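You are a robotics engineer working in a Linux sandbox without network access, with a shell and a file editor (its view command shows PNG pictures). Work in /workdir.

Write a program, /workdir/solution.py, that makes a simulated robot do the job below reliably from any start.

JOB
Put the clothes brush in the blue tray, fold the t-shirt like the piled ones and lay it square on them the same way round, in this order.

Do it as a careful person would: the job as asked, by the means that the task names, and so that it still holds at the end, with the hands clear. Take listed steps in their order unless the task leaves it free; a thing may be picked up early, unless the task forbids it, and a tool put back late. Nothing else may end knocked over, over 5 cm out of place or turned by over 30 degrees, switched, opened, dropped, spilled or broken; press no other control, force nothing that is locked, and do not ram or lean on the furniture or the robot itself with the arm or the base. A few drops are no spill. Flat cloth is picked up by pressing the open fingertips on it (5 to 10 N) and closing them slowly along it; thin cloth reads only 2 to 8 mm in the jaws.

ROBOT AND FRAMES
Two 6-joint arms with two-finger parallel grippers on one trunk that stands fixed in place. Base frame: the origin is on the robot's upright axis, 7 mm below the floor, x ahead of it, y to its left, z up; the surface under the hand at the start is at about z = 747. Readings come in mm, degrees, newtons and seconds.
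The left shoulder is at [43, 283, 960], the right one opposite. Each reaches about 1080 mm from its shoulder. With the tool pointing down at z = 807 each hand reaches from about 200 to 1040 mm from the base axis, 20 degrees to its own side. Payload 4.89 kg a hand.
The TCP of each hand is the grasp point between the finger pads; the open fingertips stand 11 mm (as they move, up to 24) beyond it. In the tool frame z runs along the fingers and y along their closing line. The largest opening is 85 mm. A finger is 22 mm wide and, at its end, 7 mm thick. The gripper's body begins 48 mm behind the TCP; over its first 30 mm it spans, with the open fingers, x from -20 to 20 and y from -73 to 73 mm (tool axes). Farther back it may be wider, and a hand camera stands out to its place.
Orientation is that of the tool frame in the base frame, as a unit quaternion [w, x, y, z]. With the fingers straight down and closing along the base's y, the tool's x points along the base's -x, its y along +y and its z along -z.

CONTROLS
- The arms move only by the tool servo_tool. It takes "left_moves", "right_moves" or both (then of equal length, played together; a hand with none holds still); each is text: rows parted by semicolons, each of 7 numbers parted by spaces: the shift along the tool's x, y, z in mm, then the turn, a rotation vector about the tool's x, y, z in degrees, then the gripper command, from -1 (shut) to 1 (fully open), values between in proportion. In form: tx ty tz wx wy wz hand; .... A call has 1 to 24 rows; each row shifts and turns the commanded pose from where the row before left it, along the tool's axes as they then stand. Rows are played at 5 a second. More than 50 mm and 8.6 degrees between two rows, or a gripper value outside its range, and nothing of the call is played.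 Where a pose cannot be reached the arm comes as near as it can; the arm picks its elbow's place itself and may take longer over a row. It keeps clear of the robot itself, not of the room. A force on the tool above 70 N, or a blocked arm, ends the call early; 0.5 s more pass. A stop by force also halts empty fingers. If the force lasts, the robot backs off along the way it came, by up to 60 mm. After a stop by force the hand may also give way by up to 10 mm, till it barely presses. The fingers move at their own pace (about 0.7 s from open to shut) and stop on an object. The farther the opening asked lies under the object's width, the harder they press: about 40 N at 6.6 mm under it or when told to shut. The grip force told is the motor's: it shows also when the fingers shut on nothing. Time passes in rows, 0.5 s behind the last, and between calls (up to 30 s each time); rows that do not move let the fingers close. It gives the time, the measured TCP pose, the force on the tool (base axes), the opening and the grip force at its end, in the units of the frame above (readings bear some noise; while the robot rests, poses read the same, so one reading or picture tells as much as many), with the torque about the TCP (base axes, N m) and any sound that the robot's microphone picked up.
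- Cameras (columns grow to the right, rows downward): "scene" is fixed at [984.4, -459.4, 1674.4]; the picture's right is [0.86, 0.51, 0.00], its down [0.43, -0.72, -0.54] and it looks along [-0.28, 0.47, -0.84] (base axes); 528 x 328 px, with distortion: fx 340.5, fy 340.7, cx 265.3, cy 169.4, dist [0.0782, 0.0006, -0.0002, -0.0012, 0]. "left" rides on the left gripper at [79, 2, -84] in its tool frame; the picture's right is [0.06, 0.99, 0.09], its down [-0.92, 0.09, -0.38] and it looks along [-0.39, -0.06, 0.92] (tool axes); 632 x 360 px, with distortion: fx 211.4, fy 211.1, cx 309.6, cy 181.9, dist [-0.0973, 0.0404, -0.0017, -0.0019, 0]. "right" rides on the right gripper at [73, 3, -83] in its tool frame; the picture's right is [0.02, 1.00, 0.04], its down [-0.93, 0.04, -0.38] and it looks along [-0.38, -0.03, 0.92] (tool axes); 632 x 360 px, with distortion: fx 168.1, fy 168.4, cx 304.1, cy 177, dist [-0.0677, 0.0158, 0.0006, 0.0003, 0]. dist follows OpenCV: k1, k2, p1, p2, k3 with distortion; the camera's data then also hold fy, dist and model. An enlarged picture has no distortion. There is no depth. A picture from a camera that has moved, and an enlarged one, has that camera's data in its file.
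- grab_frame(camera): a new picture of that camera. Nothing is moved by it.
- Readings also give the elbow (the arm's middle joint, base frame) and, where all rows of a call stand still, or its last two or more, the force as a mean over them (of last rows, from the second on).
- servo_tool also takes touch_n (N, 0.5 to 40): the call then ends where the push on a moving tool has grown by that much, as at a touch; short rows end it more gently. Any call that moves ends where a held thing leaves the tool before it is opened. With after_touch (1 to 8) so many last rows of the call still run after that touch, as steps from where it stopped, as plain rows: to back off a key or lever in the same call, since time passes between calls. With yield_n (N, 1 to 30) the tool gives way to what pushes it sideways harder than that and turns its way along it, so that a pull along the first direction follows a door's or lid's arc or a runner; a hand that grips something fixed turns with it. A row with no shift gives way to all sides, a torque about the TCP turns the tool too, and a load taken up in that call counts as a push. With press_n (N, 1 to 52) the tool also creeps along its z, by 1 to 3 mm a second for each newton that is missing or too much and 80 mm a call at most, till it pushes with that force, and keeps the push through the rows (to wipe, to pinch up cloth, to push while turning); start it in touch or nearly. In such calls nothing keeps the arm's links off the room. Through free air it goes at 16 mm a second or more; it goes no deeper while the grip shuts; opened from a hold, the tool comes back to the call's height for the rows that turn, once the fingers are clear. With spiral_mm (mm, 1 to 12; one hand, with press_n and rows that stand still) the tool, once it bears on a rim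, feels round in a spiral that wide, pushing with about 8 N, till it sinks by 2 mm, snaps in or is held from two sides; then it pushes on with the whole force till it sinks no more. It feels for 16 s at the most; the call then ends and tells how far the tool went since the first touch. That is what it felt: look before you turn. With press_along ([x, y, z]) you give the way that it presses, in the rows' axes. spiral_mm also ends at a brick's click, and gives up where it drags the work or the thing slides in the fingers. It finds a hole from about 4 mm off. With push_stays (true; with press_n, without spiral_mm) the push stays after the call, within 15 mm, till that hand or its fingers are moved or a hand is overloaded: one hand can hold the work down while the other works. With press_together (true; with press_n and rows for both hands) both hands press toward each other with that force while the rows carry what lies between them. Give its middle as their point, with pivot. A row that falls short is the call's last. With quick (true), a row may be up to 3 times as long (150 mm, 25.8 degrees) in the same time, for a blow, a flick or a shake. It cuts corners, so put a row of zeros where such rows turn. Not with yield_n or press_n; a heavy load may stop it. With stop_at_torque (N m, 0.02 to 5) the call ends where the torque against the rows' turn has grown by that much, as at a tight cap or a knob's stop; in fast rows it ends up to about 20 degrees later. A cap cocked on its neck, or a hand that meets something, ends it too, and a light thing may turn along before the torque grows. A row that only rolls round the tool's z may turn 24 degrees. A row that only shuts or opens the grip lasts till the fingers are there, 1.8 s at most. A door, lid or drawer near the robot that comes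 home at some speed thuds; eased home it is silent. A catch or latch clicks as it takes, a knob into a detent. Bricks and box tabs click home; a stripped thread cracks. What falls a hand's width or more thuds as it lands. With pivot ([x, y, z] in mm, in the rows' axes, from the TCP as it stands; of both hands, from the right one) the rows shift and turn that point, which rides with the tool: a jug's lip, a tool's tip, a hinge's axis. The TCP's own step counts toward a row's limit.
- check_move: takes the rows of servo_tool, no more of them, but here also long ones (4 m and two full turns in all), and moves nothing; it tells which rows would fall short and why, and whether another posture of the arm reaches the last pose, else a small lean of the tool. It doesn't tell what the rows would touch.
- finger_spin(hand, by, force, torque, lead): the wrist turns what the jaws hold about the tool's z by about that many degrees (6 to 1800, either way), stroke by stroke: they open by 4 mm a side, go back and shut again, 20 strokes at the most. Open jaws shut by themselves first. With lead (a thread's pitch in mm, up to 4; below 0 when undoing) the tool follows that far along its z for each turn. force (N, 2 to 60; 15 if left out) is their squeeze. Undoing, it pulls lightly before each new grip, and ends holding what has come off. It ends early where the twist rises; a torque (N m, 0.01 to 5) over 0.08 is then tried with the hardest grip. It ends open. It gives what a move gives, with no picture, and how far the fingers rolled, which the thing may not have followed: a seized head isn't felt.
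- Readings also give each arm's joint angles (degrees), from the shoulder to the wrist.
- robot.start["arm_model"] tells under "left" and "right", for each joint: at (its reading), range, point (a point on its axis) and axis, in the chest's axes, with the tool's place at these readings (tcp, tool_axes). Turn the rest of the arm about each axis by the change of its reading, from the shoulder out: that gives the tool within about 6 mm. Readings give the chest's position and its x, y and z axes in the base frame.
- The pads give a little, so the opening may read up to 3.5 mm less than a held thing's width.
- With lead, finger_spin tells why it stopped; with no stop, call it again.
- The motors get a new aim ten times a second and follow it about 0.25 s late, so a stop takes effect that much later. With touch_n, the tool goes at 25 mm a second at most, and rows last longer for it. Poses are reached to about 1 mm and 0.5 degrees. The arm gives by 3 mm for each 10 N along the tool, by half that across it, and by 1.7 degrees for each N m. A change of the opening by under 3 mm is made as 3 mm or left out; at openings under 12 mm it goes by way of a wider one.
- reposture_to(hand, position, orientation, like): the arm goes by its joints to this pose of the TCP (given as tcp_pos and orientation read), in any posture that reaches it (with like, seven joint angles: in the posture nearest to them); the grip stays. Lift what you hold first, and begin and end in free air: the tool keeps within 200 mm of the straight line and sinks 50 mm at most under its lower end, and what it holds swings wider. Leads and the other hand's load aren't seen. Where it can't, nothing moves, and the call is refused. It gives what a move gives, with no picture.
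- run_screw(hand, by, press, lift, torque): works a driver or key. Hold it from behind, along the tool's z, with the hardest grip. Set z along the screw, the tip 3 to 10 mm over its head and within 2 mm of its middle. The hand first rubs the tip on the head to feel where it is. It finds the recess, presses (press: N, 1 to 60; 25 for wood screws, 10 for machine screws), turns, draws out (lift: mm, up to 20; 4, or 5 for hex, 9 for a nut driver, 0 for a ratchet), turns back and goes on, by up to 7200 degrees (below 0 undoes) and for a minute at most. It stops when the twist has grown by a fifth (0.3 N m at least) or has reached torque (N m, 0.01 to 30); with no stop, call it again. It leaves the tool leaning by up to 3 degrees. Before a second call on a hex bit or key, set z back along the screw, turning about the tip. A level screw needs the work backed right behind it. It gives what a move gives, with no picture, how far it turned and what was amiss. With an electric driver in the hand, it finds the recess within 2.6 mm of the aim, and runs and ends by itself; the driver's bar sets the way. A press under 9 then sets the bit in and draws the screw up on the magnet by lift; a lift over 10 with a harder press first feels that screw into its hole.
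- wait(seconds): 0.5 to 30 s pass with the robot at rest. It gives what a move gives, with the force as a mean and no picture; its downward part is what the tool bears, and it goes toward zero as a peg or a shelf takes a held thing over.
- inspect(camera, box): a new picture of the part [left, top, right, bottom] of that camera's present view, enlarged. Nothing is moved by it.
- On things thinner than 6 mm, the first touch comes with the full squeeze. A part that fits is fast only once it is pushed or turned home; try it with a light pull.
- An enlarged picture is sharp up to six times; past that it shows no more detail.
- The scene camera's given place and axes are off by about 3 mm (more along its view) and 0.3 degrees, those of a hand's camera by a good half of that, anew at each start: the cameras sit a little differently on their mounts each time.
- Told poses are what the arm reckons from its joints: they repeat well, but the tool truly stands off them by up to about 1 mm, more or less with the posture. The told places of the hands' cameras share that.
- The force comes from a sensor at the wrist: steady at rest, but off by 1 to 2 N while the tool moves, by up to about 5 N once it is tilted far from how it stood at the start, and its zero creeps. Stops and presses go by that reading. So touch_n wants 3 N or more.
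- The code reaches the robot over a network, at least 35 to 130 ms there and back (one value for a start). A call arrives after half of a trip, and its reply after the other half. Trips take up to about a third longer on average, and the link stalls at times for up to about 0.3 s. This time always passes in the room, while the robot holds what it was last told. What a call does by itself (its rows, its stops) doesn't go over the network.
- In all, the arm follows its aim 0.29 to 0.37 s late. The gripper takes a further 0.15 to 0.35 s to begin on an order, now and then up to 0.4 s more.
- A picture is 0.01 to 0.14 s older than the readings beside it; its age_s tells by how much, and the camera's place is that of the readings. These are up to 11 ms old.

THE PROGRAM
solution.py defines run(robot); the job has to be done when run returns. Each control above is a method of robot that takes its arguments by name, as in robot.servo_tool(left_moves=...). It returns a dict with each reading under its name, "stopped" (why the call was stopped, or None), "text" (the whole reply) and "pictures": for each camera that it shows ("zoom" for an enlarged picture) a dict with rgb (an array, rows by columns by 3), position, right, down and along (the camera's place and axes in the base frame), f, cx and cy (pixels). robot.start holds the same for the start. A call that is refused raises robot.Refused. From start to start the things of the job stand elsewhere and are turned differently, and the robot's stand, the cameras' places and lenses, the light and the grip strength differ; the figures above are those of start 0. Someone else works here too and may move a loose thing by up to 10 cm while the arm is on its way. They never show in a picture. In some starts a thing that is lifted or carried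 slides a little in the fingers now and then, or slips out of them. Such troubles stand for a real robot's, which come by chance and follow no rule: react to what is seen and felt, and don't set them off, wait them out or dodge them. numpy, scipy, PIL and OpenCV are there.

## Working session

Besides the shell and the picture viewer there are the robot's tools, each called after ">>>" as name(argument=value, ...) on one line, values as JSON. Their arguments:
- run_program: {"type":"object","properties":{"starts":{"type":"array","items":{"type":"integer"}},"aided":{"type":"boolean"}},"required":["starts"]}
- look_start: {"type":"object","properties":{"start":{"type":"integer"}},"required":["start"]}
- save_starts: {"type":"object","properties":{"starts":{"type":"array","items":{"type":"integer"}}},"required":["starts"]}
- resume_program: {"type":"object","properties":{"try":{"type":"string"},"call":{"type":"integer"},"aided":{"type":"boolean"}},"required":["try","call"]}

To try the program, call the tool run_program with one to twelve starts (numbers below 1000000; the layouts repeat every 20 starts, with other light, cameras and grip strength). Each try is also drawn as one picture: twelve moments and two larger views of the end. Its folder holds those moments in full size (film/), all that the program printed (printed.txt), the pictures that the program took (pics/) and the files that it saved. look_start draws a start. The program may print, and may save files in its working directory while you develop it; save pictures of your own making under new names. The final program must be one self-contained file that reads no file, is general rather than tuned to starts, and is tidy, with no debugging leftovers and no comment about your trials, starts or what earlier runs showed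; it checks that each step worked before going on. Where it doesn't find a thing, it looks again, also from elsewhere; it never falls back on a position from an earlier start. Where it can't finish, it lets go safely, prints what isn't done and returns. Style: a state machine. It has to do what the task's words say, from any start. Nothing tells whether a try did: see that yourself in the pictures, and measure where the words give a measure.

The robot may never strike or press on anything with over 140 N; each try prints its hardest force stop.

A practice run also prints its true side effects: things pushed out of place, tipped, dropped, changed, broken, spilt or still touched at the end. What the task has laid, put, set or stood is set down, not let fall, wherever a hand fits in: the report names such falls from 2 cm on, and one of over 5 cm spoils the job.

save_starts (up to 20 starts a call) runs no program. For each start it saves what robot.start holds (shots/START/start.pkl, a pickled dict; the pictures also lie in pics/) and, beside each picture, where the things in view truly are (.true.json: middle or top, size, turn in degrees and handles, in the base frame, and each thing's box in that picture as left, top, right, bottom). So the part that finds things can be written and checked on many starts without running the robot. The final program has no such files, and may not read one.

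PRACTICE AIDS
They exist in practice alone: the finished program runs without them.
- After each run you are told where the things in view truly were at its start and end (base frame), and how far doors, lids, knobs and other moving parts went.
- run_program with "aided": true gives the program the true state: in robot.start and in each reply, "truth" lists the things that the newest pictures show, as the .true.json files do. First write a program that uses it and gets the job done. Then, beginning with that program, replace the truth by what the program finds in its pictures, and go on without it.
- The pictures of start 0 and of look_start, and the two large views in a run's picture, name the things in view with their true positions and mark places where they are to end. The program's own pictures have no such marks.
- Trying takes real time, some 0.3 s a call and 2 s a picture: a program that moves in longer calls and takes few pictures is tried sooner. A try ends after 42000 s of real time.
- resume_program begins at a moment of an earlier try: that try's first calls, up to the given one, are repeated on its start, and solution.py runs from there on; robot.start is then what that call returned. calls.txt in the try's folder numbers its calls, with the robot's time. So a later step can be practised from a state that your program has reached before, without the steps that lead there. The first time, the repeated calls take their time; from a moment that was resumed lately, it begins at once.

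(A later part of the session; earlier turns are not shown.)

View /workdir/dev/sheet.png

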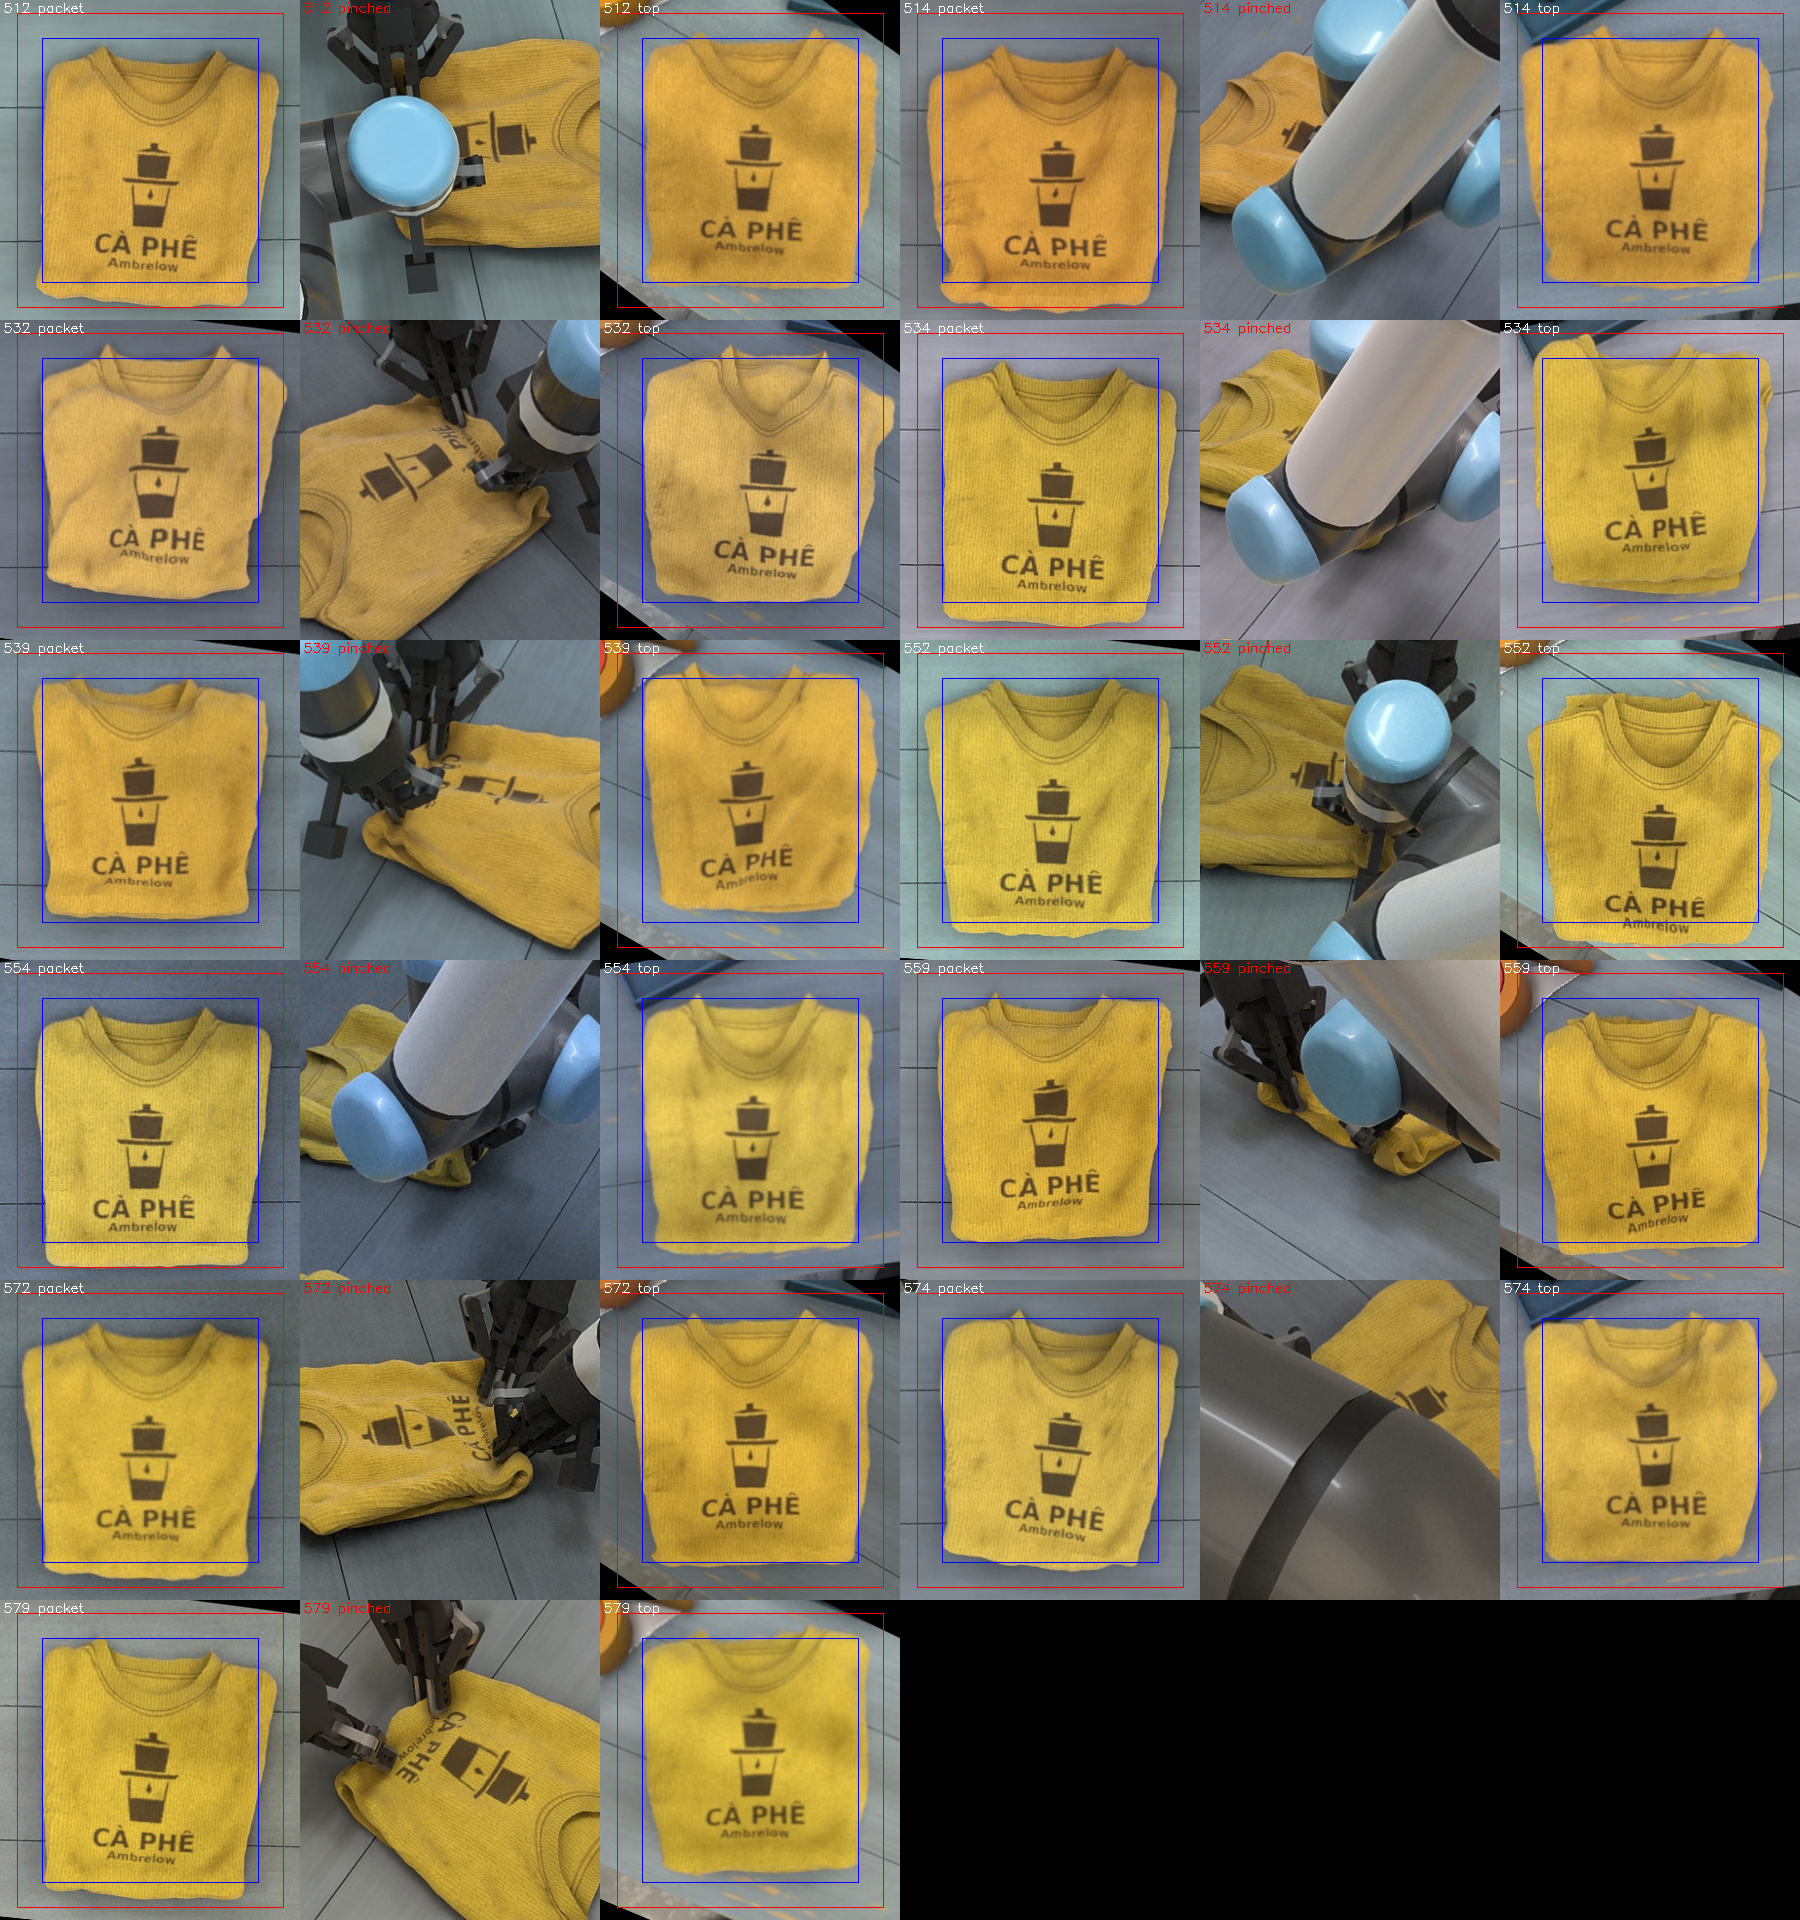

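```bash
cd /workdir/dev; cat > wd.py <<'E'
import sys,glob,re,ast,numpy as np
T=lambda l:ast.literal_eval(re.sub(r'([a-z_]+):',r'"\1":',l[7:]))
for d in [d for a in sys.argv[1:] for d in sorted(glob.glob(f'/workdir/runs/{a}*'),key=lambda d:int(d.split('start')[-1]))]:
    tag=None; out=[]
    for l in open(d+'/log.txt'):
        if l.startswith('@@') and l.split()[1] not in('after','strip'): tag=l.split()[1]
        if l.startswith('== fold_across') or l.startswith('== lift_strip'): tag='strip'
        if l.startswith('     T') and tag:
            t=T(l); o=np.array(t['own_corners'],float); n=np.array(t['neck']); c=np.array(t['corners'],float)
            ac=(o[0]-o[1])*[1,1,0]; ac/=np.linalg.norm(ac)
            sh=c[np.argsort(np.linalg.norm(c-n,axis=1))[:2]]; w=np.linalg.norm((sh[0]-sh[1])[:2])
            if w>150: ac=(sh[0]-sh[1])*[1,1,0]/w; ac*=np.sign(ac[1])
            out.append('%s w%d x%d d%d'%(tag[:4],w,(o[2]-o[3])@ac,np.mean([np.linalg.norm(np.cross(q-n,ac)) for q in o[2:]]))); tag=None
    print(d.split('start')[-1],' | '.join(out))
E
python3 wd.py 034 024
```

```text
512 stri w204 x106 d89 | hang w79 x78 d75 | pack w215 x76 d72 | pinc w225 x76 d70 | over w217 x60 d70 | top w228 x51 d77 | top w220 x51 d77 | top w222 x51 d78 | top w212 x51 d77
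514 stri w202 x108 d94 | hang w121 x53 d65 | pack w245 x46 d68 | pinc w246 x46 d62 | over w97 x17 d56 | top w256 x13 d53 | top w239 x13 d55 | top w239 x13 d55 | top w239 x13 d55
519 
532 stri w198 x95 d91 | hang w206 x42 d66 | pack w245 x30 d63 | pinc w246 x29 d60 | over w236 x-36 d42 | top w270 x-54 d49 | top w252 x-52 d49 | top w249 x-51 d50 | top w245 x-50 d50
534 stri w199 x114 d96 | hang w191 x69 d78 | pack w224 x78 d73 | pinc w224 x76 d69 | over w96 x-15 d36 | top w258 x-20 d45 | top w237 x-19 d45 | top w221 x-20 d45
539 stri w199 x55 d100 | hang w210 x42 d69 | pack w222 x44 d62 | pinc w227 x45 d60 | over w57 x10 d54 | top w228 x0 d58 | top w225 x0 d59 | top w225 x0 d59 | top w225 x0 d59
552 stri w203 x112 d88 | hang w87 x68 d65 | pack w235 x55 d66 | pinc w228 x58 d63 | over w213 x37 d60 | top w256 x34 d57 | top w253 x35 d57 | top w252 x35 d57 | top w251 x35 d57
554 stri w201 x113 d90 | hang w195 x53 d76 | pack w220 x75 d71 | pinc w193 x75 d68 | over w198 x53 d64 | top w232 x45 d68 | top w217 x45 d69
559 stri w198 x57 d94 | hang w195 x22 d63 | pack w217 x10 d63 | pinc w215 x16 d54 | over w206 x16 d55 | top w222 x14 d57 | top w209 x14 d56
572 stri w204 x112 d83 | hang w208 x46 d55 | pack w234 x42 d60 | pinc w234 x42 d57 | over w238 x15 d48 | top w255 x1 d57 | top w240 x1 d58 | top w233 x0 d58
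574 stri w201 x117 d94 | hang w201 x58 d75 | pack w212 x58 d67 | pinc w212 x58 d63 | over w200 x-33 d42 | top w252 x-54 d58 | top w241 x-50 d59 | top w225 x-49 d59 | top w222 x-49 d59
579 stri w189 x19 d98 | hang w188 x57 d71 | pack w229 x59 d71 | pinc w229 x60 d69 | over w212 x33 d57 | top w226 x33 d55 | top w225 x34 d56
481 stri w201 x94 d94 | over w196 x61 d74 | down w213 x63 d77 | top w219 x63 d76 | top w195 x63 d77
483 stri w195 x64 d96 | over w113 x79 d80 | down w206 x76 d93 | top w213 x76 d88 | top w203 x77 d88
485 stri w209 x102 d88 | over w204 x36 d65 | down w226 x52 d72 | top w229 x54 d66 | top w207 x55 d66
489 stri w198 x113 d95 | over w174 x37 d75 | down w205 x25 d77 | top w210 x27 d74 | top w199 x26 d73
490 stri w201 x81 d92 | over w197 x57 d65 | down w214 x55 d57 | top w214 x54 d55 | top w208 x54 d55
492 stri w200 x111 d90 | over w198 x43 d48 | down w212 x37 d56 | top w206 x37 d55 | top w202 x37 d56
494 stri w200 x101 d96 | over w197 x67 d81 | down w200 x56 d83 | top w201 x57 d80 | top w197 x56 d80
496 stri w201 x109 d96 | over w183 x25 d77 | down w189 x20 d68 | top w196 x20 d67 | top w182 x20 d67
497 stri w202 x118 d91 | over w198 x90 d77 | down w212 x84 d74 | top w213 x86 d71 | top w211 x86 d72
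498 stri w198 x87 d90 | over w100 x57 d63 | down w215 x45 d72 | top w218 x46 d67 | top w215 x46 d67
503 stri w186 x95 d84 | over w178 x79 d78 | down w178 x75 d84 | top w186 x78 d71 | top w185 x78 d71
516 stri w201 x79 d102 | over w191 x67 d85 | down w205 x53 d94 | top w208 x55 d80 | top w206 x55 d80
```

```bash
cd /workdir; ls; ls dev src dev/src_direct; wc -l src/*.py dev/src_direct/*.py; cat build.sh; cat src/a_head.py
```

```text
__pycache__
build.sh
dev
pics
runs
shots
solution.py
src
start0
dev:
c1.py
c2.py
c3.py
data
e1.py
e10.py
e2.py
e3.py
e4.py
e5.py
e6.py
e7.py
e8.py
e9.py
ed.py
ev.py
ex.py
extra.py
full.py
geo.py
hook.py
m_left_0.png
m_left_1.png
m_left_2.png
m_left_3.png
m_right_0.png
m_right_1.png
m_right_2.png
m_right_3.png
m_scene_0.png
m_scene_1.png
m_scene_2.png
m_scene_3.png
mkres.py
mont.py
o1.png
o1.py
o2.py
o2_0.png
o2_1.png
pk.py
rl.py
seq.py
sheet.png
sheet.py
sheet2.png
sol.py
sq.py
src_direct
st.py
t1.py
t10.py
t11.py
t12.py
t13.py
t14.py
t15.py
t16.py
t17.py
t18.py
t2.py
t3.png
t3.py
t4.py
t5.py
t6.py
t7.py
t8.py
t9.py
trk.py
v1.py
var.py
wd.py
xlib.py

dev/src_direct:
a_head.py
b_arms.py
d_see.py
e_plan.py
f_eyes.py
g_job.py

src:
a_head.py
b_arms.py
d_see.py
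e_plan.py
f_eyes.py
g_job.py
   157 src/a_head.py
   229 src/b_arms.py
   366 src/d_see.py
   140 src/e_plan.py
    59 src/f_eyes.py
   364 src/g_job.py
   155 dev/src_direct/a_head.py
   229 dev/src_direct/b_arms.py
   349 dev/src_direct/d_see.py
   139 dev/src_direct/e_plan.py
    59 dev/src_direct/f_eyes.py
   336 dev/src_direct/g_job.py
  2582 total
#!/bin/bash
cd /workdir; cat src/[a-z]_*.py > dev/sol.py; cat dev/sol.py "$@" > solution.py; python3 -m py_compile solution.py && date
"""Put the clothes brush in the tray, fold the t-shirt and lay it on the pile.

The shirt lies print up and has to end print up, so every fold goes under: both
hands pinch the fold line, lift it until the loose part hangs, and lay the doubled
cloth down again. The two sides are folded on the table, the cross fold on the pile,
where the sides are then patted square.
Lengths are in mm, angles in degrees, places in the base frame.
"""
import itertools
import re
from collections import Counter, namedtuple

import cv2
import numpy as np
from scipy import ndimage, optimize
from scipy.spatial.transform import Rotation

HANDS = ("left", "right")
SIDE = {"left": 1, "right": -1}
OTHER = {"left": "right", "right": "left"}
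UP = np.array([0.0, 0.0, 1.0])
WIDE_OPEN = 85.0
ROOM = 55.0  # that a pose should leave the arms
TRAVEL_HEIGHT = 120.0  # of the TCPs above the table

# The flat shirt in its own axes: from the middle of the hem to the collar, and to the left.
HALF_OUTLINE = [(0, 181), (285, 183), (275, 218), (374, 281), (443, 172), (482, 73), (495, 60), (482, 34)]
OUTLINE = np.array(HALF_OUTLINE + [(a, -b) for a, b in HALF_OUTLINE[::-1]], float)
SHIRT_LENGTH = 495.0
# The print as blocks round the middle of the chest: from, to (along), from, to (across), darkness.
PRINT = [(8, 15, -9, 9, 0.4), (-14, 7, -15, 15, 1.0), (-21, -16, -27, 27, 0.7),
         (-43, -21, 17, 21, 0.3), (-43, -21, -21, -17, 0.3), (-65, -43, -17, 17, 1.0),
         (-93, -76, 15, 50, 0.5), (-93, -76, -50, 4, 0.55), (-107, -100, -33, 33, 0.35)]
FOLDED = np.array([244.0, 215.0])
PILED_MIDDLE, LAID_MIDDLE = (-2.0, -6.0), (-12.0, 0.0)  # of a piled and of a newly folded shirt, from the chest
NEAT = 25.0  # how far the folded shirt's edges may lie from the pile's
BRUSH = np.array([140.0, 44.0, 35.0])
TRAY = np.array([210.0, 120.0, 24.0])

BRUSH_GRIP = 33.0  # the TCP above the brush's foot
CARRY_LOW, CARRY_HIGH = 44.0, 105.0  # the carried brush's foot above the table: clear of the tray, of the pile
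CLOTH = 4.0  # thickness of the flat shirt
STROKE = 6.5  # the fingertips above the table where they stroke a turned-over part back
PINCH_GAP, STRIP_GAP = 30.0, 64.0  # the openings that a pinch starts from: on one layer, on the folded strip
HEM_PINCH, SHOULDER_PINCH = (25.0, 96.0), (445.0, 101.0)  # where a side fold is pinched
SIDE_LIFT = 192.0  # at this height a sleeve hangs free
CROSS_PINCH = (245.0, 46.0)  # where the cross fold is pinched
# The cross fold's way up (toward the collar, height). Drawn along, the hem half keeps the side folds shut.
PEEL = [(90.0, 130.0), (185.0, 232.0)]
HANG = 225.0  # the doubled strip below the fingertips
LANDING, LAID_AT, LAID_HEIGHT = 100.0, -79.0, 30.0  # the cross fold's way down, from the middle of the pile's top
TIPPED_AT, TIPPED_HEIGHT = -128.0, 33.0  # where the opened fingers then tip the pinched roll over to
PACKET_AT = 330.0  # the middle of the folded shirt on the table, from where the hem was
PACKET_PINCH, PACKET_GAP, PACKET_SWING = 20.0, 50.0, 6.0  # the pinch on it: from its cross fold, opening, lean
# The fingertips that pat the sides in, from the middle of the pile's top: along; across from and to; height.
PAT_AT, PAT_FROM, PAT_TO, PAT_HEIGHT = 50.0, 162.0, 101.0, 4.0
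PAT_GAP = 50.0


class Failure(Exception):
    """The job can't go on."""


class Setback(Exception):
    """A step went wrong; it is worth letting go and looking afresh."""


class TooTight(Setback):
    """The arms can't follow a plan; the next one has to leave them more room."""


# ---------------------------------------------------------------- geometry

Pose = namedtuple("Pose", "pos rot gap")


def unit(v):
    return np.asarray(v, float) / max(np.linalg.norm(v), 1e-9)


def wrap(angle, period=360.0):
    return (angle + period / 2) % period - period / 2


def heading(v):
    return float(np.degrees(np.arctan2(v[1], v[0])))


def direction(yaw):
    return np.array([np.cos(np.radians(yaw)), np.sin(np.radians(yaw)), 0.0])


def turn(axis, angle):
    return Rotation.from_rotvec(unit(axis) * angle, degrees=True).as_matrix()


def leaned(rot, toward, angle):
    """The tool swung so that its fingers point more along the level direction `toward`."""
    return turn(np.cross(toward, UP), angle) @ rot


def tool_down(yaw=0.0):
    """Fingers down and closing across the direction `yaw`, with the camera behind them."""
    return turn(UP, yaw) @ np.diag([-1.0, 1.0, -1.0])


def tip_length(gap):
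    """How far the fingertips stand beyond the TCP at this opening."""
    return float(np.interp(gap, [0, 20, 35, 50, 70, 85], [24.0, 23.6, 22.4, 20.4, 16.0, 11.0]))


def tips_at(point, rot, gap):
    """The pose with the middle of the fingertips over this point and their lowest edge level with it."""
    edge = 11 * abs(rot[2, 0]) + gap / 2 * abs(rot[2, 1])
    return Pose(np.asarray(point, float) - tip_length(gap) * rot[:, 2] + edge * UP, rot, gap)


def tips_of(pose):
    return pose.pos + tip_length(pose.gap) * pose.rot[:, 2]


def shifted(pose, shift):
    return pose._replace(pos=pose.pos + shift)


def lifted(station, height):
    return {hand: shifted(pose, height * UP) for hand, pose in station.items()}


def turn_between(a, b):
    return Rotation.from_matrix(a.rot.T @ b.rot).as_rotvec(degrees=True)


def between(a, b, part):
    rot = a.rot @ Rotation.from_rotvec(turn_between(a, b) * part, degrees=True).as_matrix()
    return Pose(a.pos + (b.pos - a.pos) * part, rot, b.gap)


class Frame:
    """Level axes at a place: `along` the direction `yaw`, and `across` it to the left."""

    def __init__(self, x, y, z, yaw=0.0):
        self.origin = np.array([x, y, z], float)
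        self.yaw = wrap(float(yaw))
        self.along, self.across = direction(yaw), direction(yaw + 90)

    def at(self, a=0.0, b=0.0, height=0.0):
        a, b, height = (np.asarray(v, float)[..., None] for v in (a, b, height))
        return self.origin + a * self.along + b * self.across + height * UP

    def local(self, point):
        return (np.asarray(point) - self.origin) @ np.array([self.along, self.across]).T

    def moved(self, a=0.0, b=0.0, height=0.0, yaw=0.0):
        return Frame(*self.at(a, b, height), self.yaw + yaw)
```

```bash
cd /workdir; cat src/b_arms.py
```

```text
# ---------------------------------------------------------------- the arms

def segment_distances(first, second):
    """Clearances between two lists of capsules (end, end, radius), each with each."""
    p, q, r = (np.array(v)[:, None] for v in zip(*first))
    s, t, w = (np.array(v)[None] for v in zip(*second))
    u, v, d = q - p, t - s, p - s
    uu, vv, uv, ud, vd = ((x * y).sum(-1) for x, y in ((u, u), (v, v), (u, v), (u, d), (v, d)))
    i = np.clip((uv * vd - vv * ud) / np.maximum(uu * vv - uv * uv, 1e-6), 0, 1)
    j = np.clip((uv * i + vd) / vv, 0, 1)
    i = np.clip((uv * j - ud) / uu, 0, 1)
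    return np.linalg.norm(d + i[..., None] * u - j[..., None] * v, axis=-1) - r - w


class Body:
    """A capsule model of both arms that tells how much room a pair of poses leaves."""

    UPPER, FORE, OFFSET, WRIST, TOOL = 425.0, 392.0, 134.0, 100.0, 242.0

    def __init__(self, start):
        chest = np.array(start["chest position"], float)
        self.base = {h: chest + start["arm_model"][h]["point"][0] for h in HANDS}
        self.mast = [(chest + [-40, 0, -200], chest + [-40, 0, 900], 60.0)]
        self.things = {}
        self.floor = 0.0  # the height that the TCPs travel above
        self.wanted = ROOM

    def avoid(self, name, frame, size):
        """Keep the wrists and their cameras off a box that stands on this frame."""
        radius = size[2] / 2
        a, b = size[0] / 2 - radius, size[1] / 2 - radius
        self.things[name] = [(frame.at(-a, y, radius), frame.at(a, y, radius), radius)
                             for y in np.linspace(-b, b, 5)]

    def arm(self, hand, pose):
        """The arm's capsules, and its room against its reach, its joints' ends and itself."""
        base, side = self.base[hand], SIDE[hand]
        x, y, z = pose.rot.T
        wrist3 = pose.pos - self.TOOL * z
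        out = np.hypot(*(wrist3 - base)[:2])
        yaw = heading(wrist3 - base) + side * np.degrees(np.arcsin(min(self.OFFSET / out, 1.0)))
        ahead, normal = direction(yaw), direction(yaw + 90)
        inward = -side * normal
        link = unit(np.cross(z, normal))
        wrist2 = wrist3 - self.WRIST * link
        far, high = (wrist2 - base) @ ahead, (wrist2 - base) @ UP
        span = np.hypot(far, high)
        bend = (span ** 2 + self.UPPER ** 2 - self.FORE ** 2) / (2 * self.UPPER * span)
        rise = np.arctan2(high, far) + np.arccos(np.clip(bend, -1, 1))
        elbow = base + self.UPPER * (np.cos(rise) * ahead + np.sin(rise) * UP)
        wrist1 = wrist2 - 127 * inward
        roll = np.degrees(np.arctan2(y @ link, -x @ link))
        spread = (22 + 0.35 * pose.gap) * y
        capsules = [(base - 160 * UP, base + 20 * UP, 65), (base, base + 150 * inward, 62),
                    (base + 138 * inward, elbow + 138 * inward, 52), (elbow, elbow + 150 * inward, 60),
                    (elbow, wrist1, 42), (wrist1 - 15 * inward, wrist2, 42),
                    (wrist2 - 20 * link, wrist3, 42), (wrist3 - 20 * z, pose.pos - 85 * z, 44),
                    (pose.pos - 105 * z - 45 * x, pose.pos - 92 * z + 82 * x, 27),
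                    (pose.pos - 48 * z - spread, pose.pos - 48 * z + spread, 22),
                    (pose.pos - 48 * z, pose.pos + 5 * z, 20)]
        own = segment_distances(capsules[:3] + self.mast, capsules[6:]).min()
        wrist = segment_distances(capsules[4:5], capsules[8:]).min()
        room = min(self.UPPER + self.FORE - span, span - 125, out - self.OFFSET - 20, own, wrist + 20,
                   3 * (170 - abs(roll)), 500 * (0.95 - abs(z @ normal)))
        for thing in self.things.values():
            room = min(room, segment_distances(thing, capsules[7:9]).min() + self.wanted - 15)
        return capsules, room

    def room(self, station):
        """The least room (mm) at a station, with a hand that it leaves out parked; below zero it can't be taken."""
        (left, left_room), (right, right_room) = (self.arm(hand, station.get(hand) or parked(hand)) for hand in HANDS)
        return min(left_room, right_room, segment_distances(left, right).min())

    def room_along(self, stations):
        """The least room on straight ways through these stations (poses of both hands)."""
        room = np.inf
        for a, b in zip(stations, stations[1:]):
            count = 1 + int(max(np.linalg.norm(a[h].pos - b[h].pos) / 70
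                                + np.linalg.norm(turn_between(a[h], b[h])) / 30 for h in b))
            for part in np.arange(1, count + 1) / count:
                room = min(room, self.room({h: between(a[h], b[h], part) for h in b}))
        return room

    def raised(self, station):
        return {hand: shifted(pose, max(self.floor - pose.pos[2], 0) * UP) for hand, pose in station.items()}

    def room_for(self, plan):
        """The least room at a plan's stations, and on the way down to the first and up from the last."""
        room = np.inf
        for station in (*plan, self.raised(plan[0]), self.raised(plan[-1])):
            room = min(room, self.room(station))
            if room < 0:
                break
        return room

    def ranked(self, plans, room_of=None):
        """The plans (lists of stations) that leave full room in their order, then the others, the roomiest first."""
        tight = []
        for plan in plans:
            room = (room_of or self.room_for)(plan)
            if room >= self.wanted:
                yield plan
            else:
                tight.append((round(room / 2), plan))
        for _, plan in sorted(tight, key=lambda entry: -entry[0]):
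            yield plan

    def choose(self, plans, room_of=None):
        return next(self.ranked(plans, room_of))


def parked(hand):
    """A pose high on the hand's own side that leaves the table to the other arm."""
    return Pose(np.array([400.0, 640.0 * SIDE[hand], 1200.0]), tool_down(), WIDE_OPEN)


class Arms:
    """Moves the hands through stations: poses by hand, reached together along straight lines."""

    def __init__(self, robot):
        self.robot = robot
        self.reading = dict(robot.start)
        self.body = Body(robot.start)
        self.aim = {hand: self.measured(hand) for hand in HANDS}

    def measured(self, hand):
        w, x, y, z = self.reading[f"{hand}_orientation"]
        return Pose(np.array(self.reading[f"{hand}_tcp_pos"], float),
                    Rotation.from_quat([x, y, z, w]).as_matrix(), self.gap(hand))

    def gap(self, hand):
        return float(self.reading[f"{hand}_finger_gap"])

    def holds(self, hand):
        return self.aim[hand].gap == 0 and self.gap(hand) > 1.2

    def rows_text(self, rows):
        text = {}
        for hand in rows[0]:
            poses = [self.aim[hand]] + [row[hand] for row in rows]
            numbers = [(*(b.pos - a.pos) @ a.rot, *turn_between(a, b), np.clip(2 * b.gap / WIDE_OPEN - 1, -1, 1))
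                       for a, b in zip(poses, poses[1:])]
            text[f"{hand}_moves"] = "; ".join(" ".join(f"{n:.3f}" for n in row) for row in numbers)
        return text

    def play(self, rows, **options):
        """Play rows (a station each). Gives why the robot stopped early, or None."""
        for first in range(0, len(rows), 24):
            part = rows[first:first + 24]
            reply = self.robot.servo_tool(**self.rows_text(part), **options)
            self.reading.update(reply)
            short = False
            for hand, wanted in part[-1].items():
                pose = self.measured(hand)._replace(gap=wanted.gap)
                off = max(np.linalg.norm(pose.pos - wanted.pos), 2 * np.linalg.norm(turn_between(pose, wanted)))
                if reply["stopped"] or "press_n" in options or off > 6:
                    push = max(-np.dot(self.reading[f"{hand}_contact_force"], pose.rot[:, 2]), 0)
                    wanted = shifted(pose, 0.3 * push * pose.rot[:, 2])
                self.aim[hand] = wanted
                short |= off > 15 and "press_n" not in options
            if reply["stopped"]:
                return reply["stopped"]
            if short:
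                raise TooTight("an arm fell short of its pose")
        return None

    def rest(self):
        self.reading.update(self.robot.wait(seconds=0.8))

    def rows(self, stations, step):
        now, rows = {hand: self.aim[hand] for station in stations for hand in station}, []
        for station in stations:
            goal = {**now, **station}
            count = 1 + int(max(max(np.linalg.norm(goal[h].pos - now[h].pos) / step,
                                    np.linalg.norm(turn_between(now[h], goal[h])) / 8) for h in now))
            rows += [{h: between(now[h], goal[h], (i + 1) / count) for h in now} for i in range(count)]
            now = goal
        return rows

    def move(self, *stations, step=48.0, **options):
        """Go through the stations at `step` mm a row."""
        stopped = self.play(self.rows(stations, step), **options)
        if stopped:
            raise Setback(stopped)

    def touch(self, station, force=4.0, step=2.5):
        """Creep toward a station. Tells whether something was met on the way."""
        return self.play(self.rows([station], step), touch_n=force) is not None

    def grip(self, hands, *gaps, **options):
        self.move(*({hand: self.aim[hand]._replace(gap=gap) for hand in hands} for gap in gaps), **options)

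    def shortfall(self, stations):
        """By how much the robot says it would fall short on a way through these stations."""
        text = self.robot.check_move(**self.rows_text(stations))["text"]
        if "fall short" not in text:
            return 0.0
        figures = re.findall(r"short by ([0-9.]+) mm and ([0-9.]+) deg", text)
        return max((max(float(shift), 2 * float(angle)) for shift, angle in figures), default=np.inf)

    def travel(self, goals):
        """Go to the goals, high enough on the way and with the arms making way for each other."""
        body = self.body
        begin, end = body.raised(self.aim), body.raised({**self.aim, **goals})
        aside = {h: Pose(np.array([480, 380 * SIDE[h], body.floor + 120]), tool_down(), end[h].gap) for h in HANDS}
        routes = [[]] + [[{**begin, h: end[h]}] for h in HANDS]
        for h in HANDS:
            routes += [[{h: aside[h], OTHER[h]: between(begin[OTHER[h]], end[OTHER[h]], 0.5)}]]
        for h in HANDS:
            middle = between(begin[h], end[h], 0.5)
            routes += [[{**end, h: middle._replace(rot=turn(UP, 180) @ middle.rot)}]]
        routes += [[aside]]
        for h in HANDS:
            routes += [[{**begin, h: aside[h]}, {**end, h: aside[h]}]]
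        for h, k in itertools.product(HANDS, HANDS):
            routes += [[{**begin, h: aside[h]}, aside, {**end, k: aside[k]}]]
        spare = body.wanted - min(ROOM, body.room(begin), body.room(end)) + 2
        ranked = body.ranked(([begin, *via, end] for via in routes), lambda route: body.room_along(route) + spare)
        checked = []
        for route in itertools.islice(ranked, 6):
            checked.append((self.shortfall([*route, {**end, **goals}]), route))
            if not checked[-1][0]:
                break
        short, route = min(checked, key=lambda entry: entry[0])
        if short > 14:
            raise TooTight("the arms have no free way there")
        self.move(*route, goals)
```

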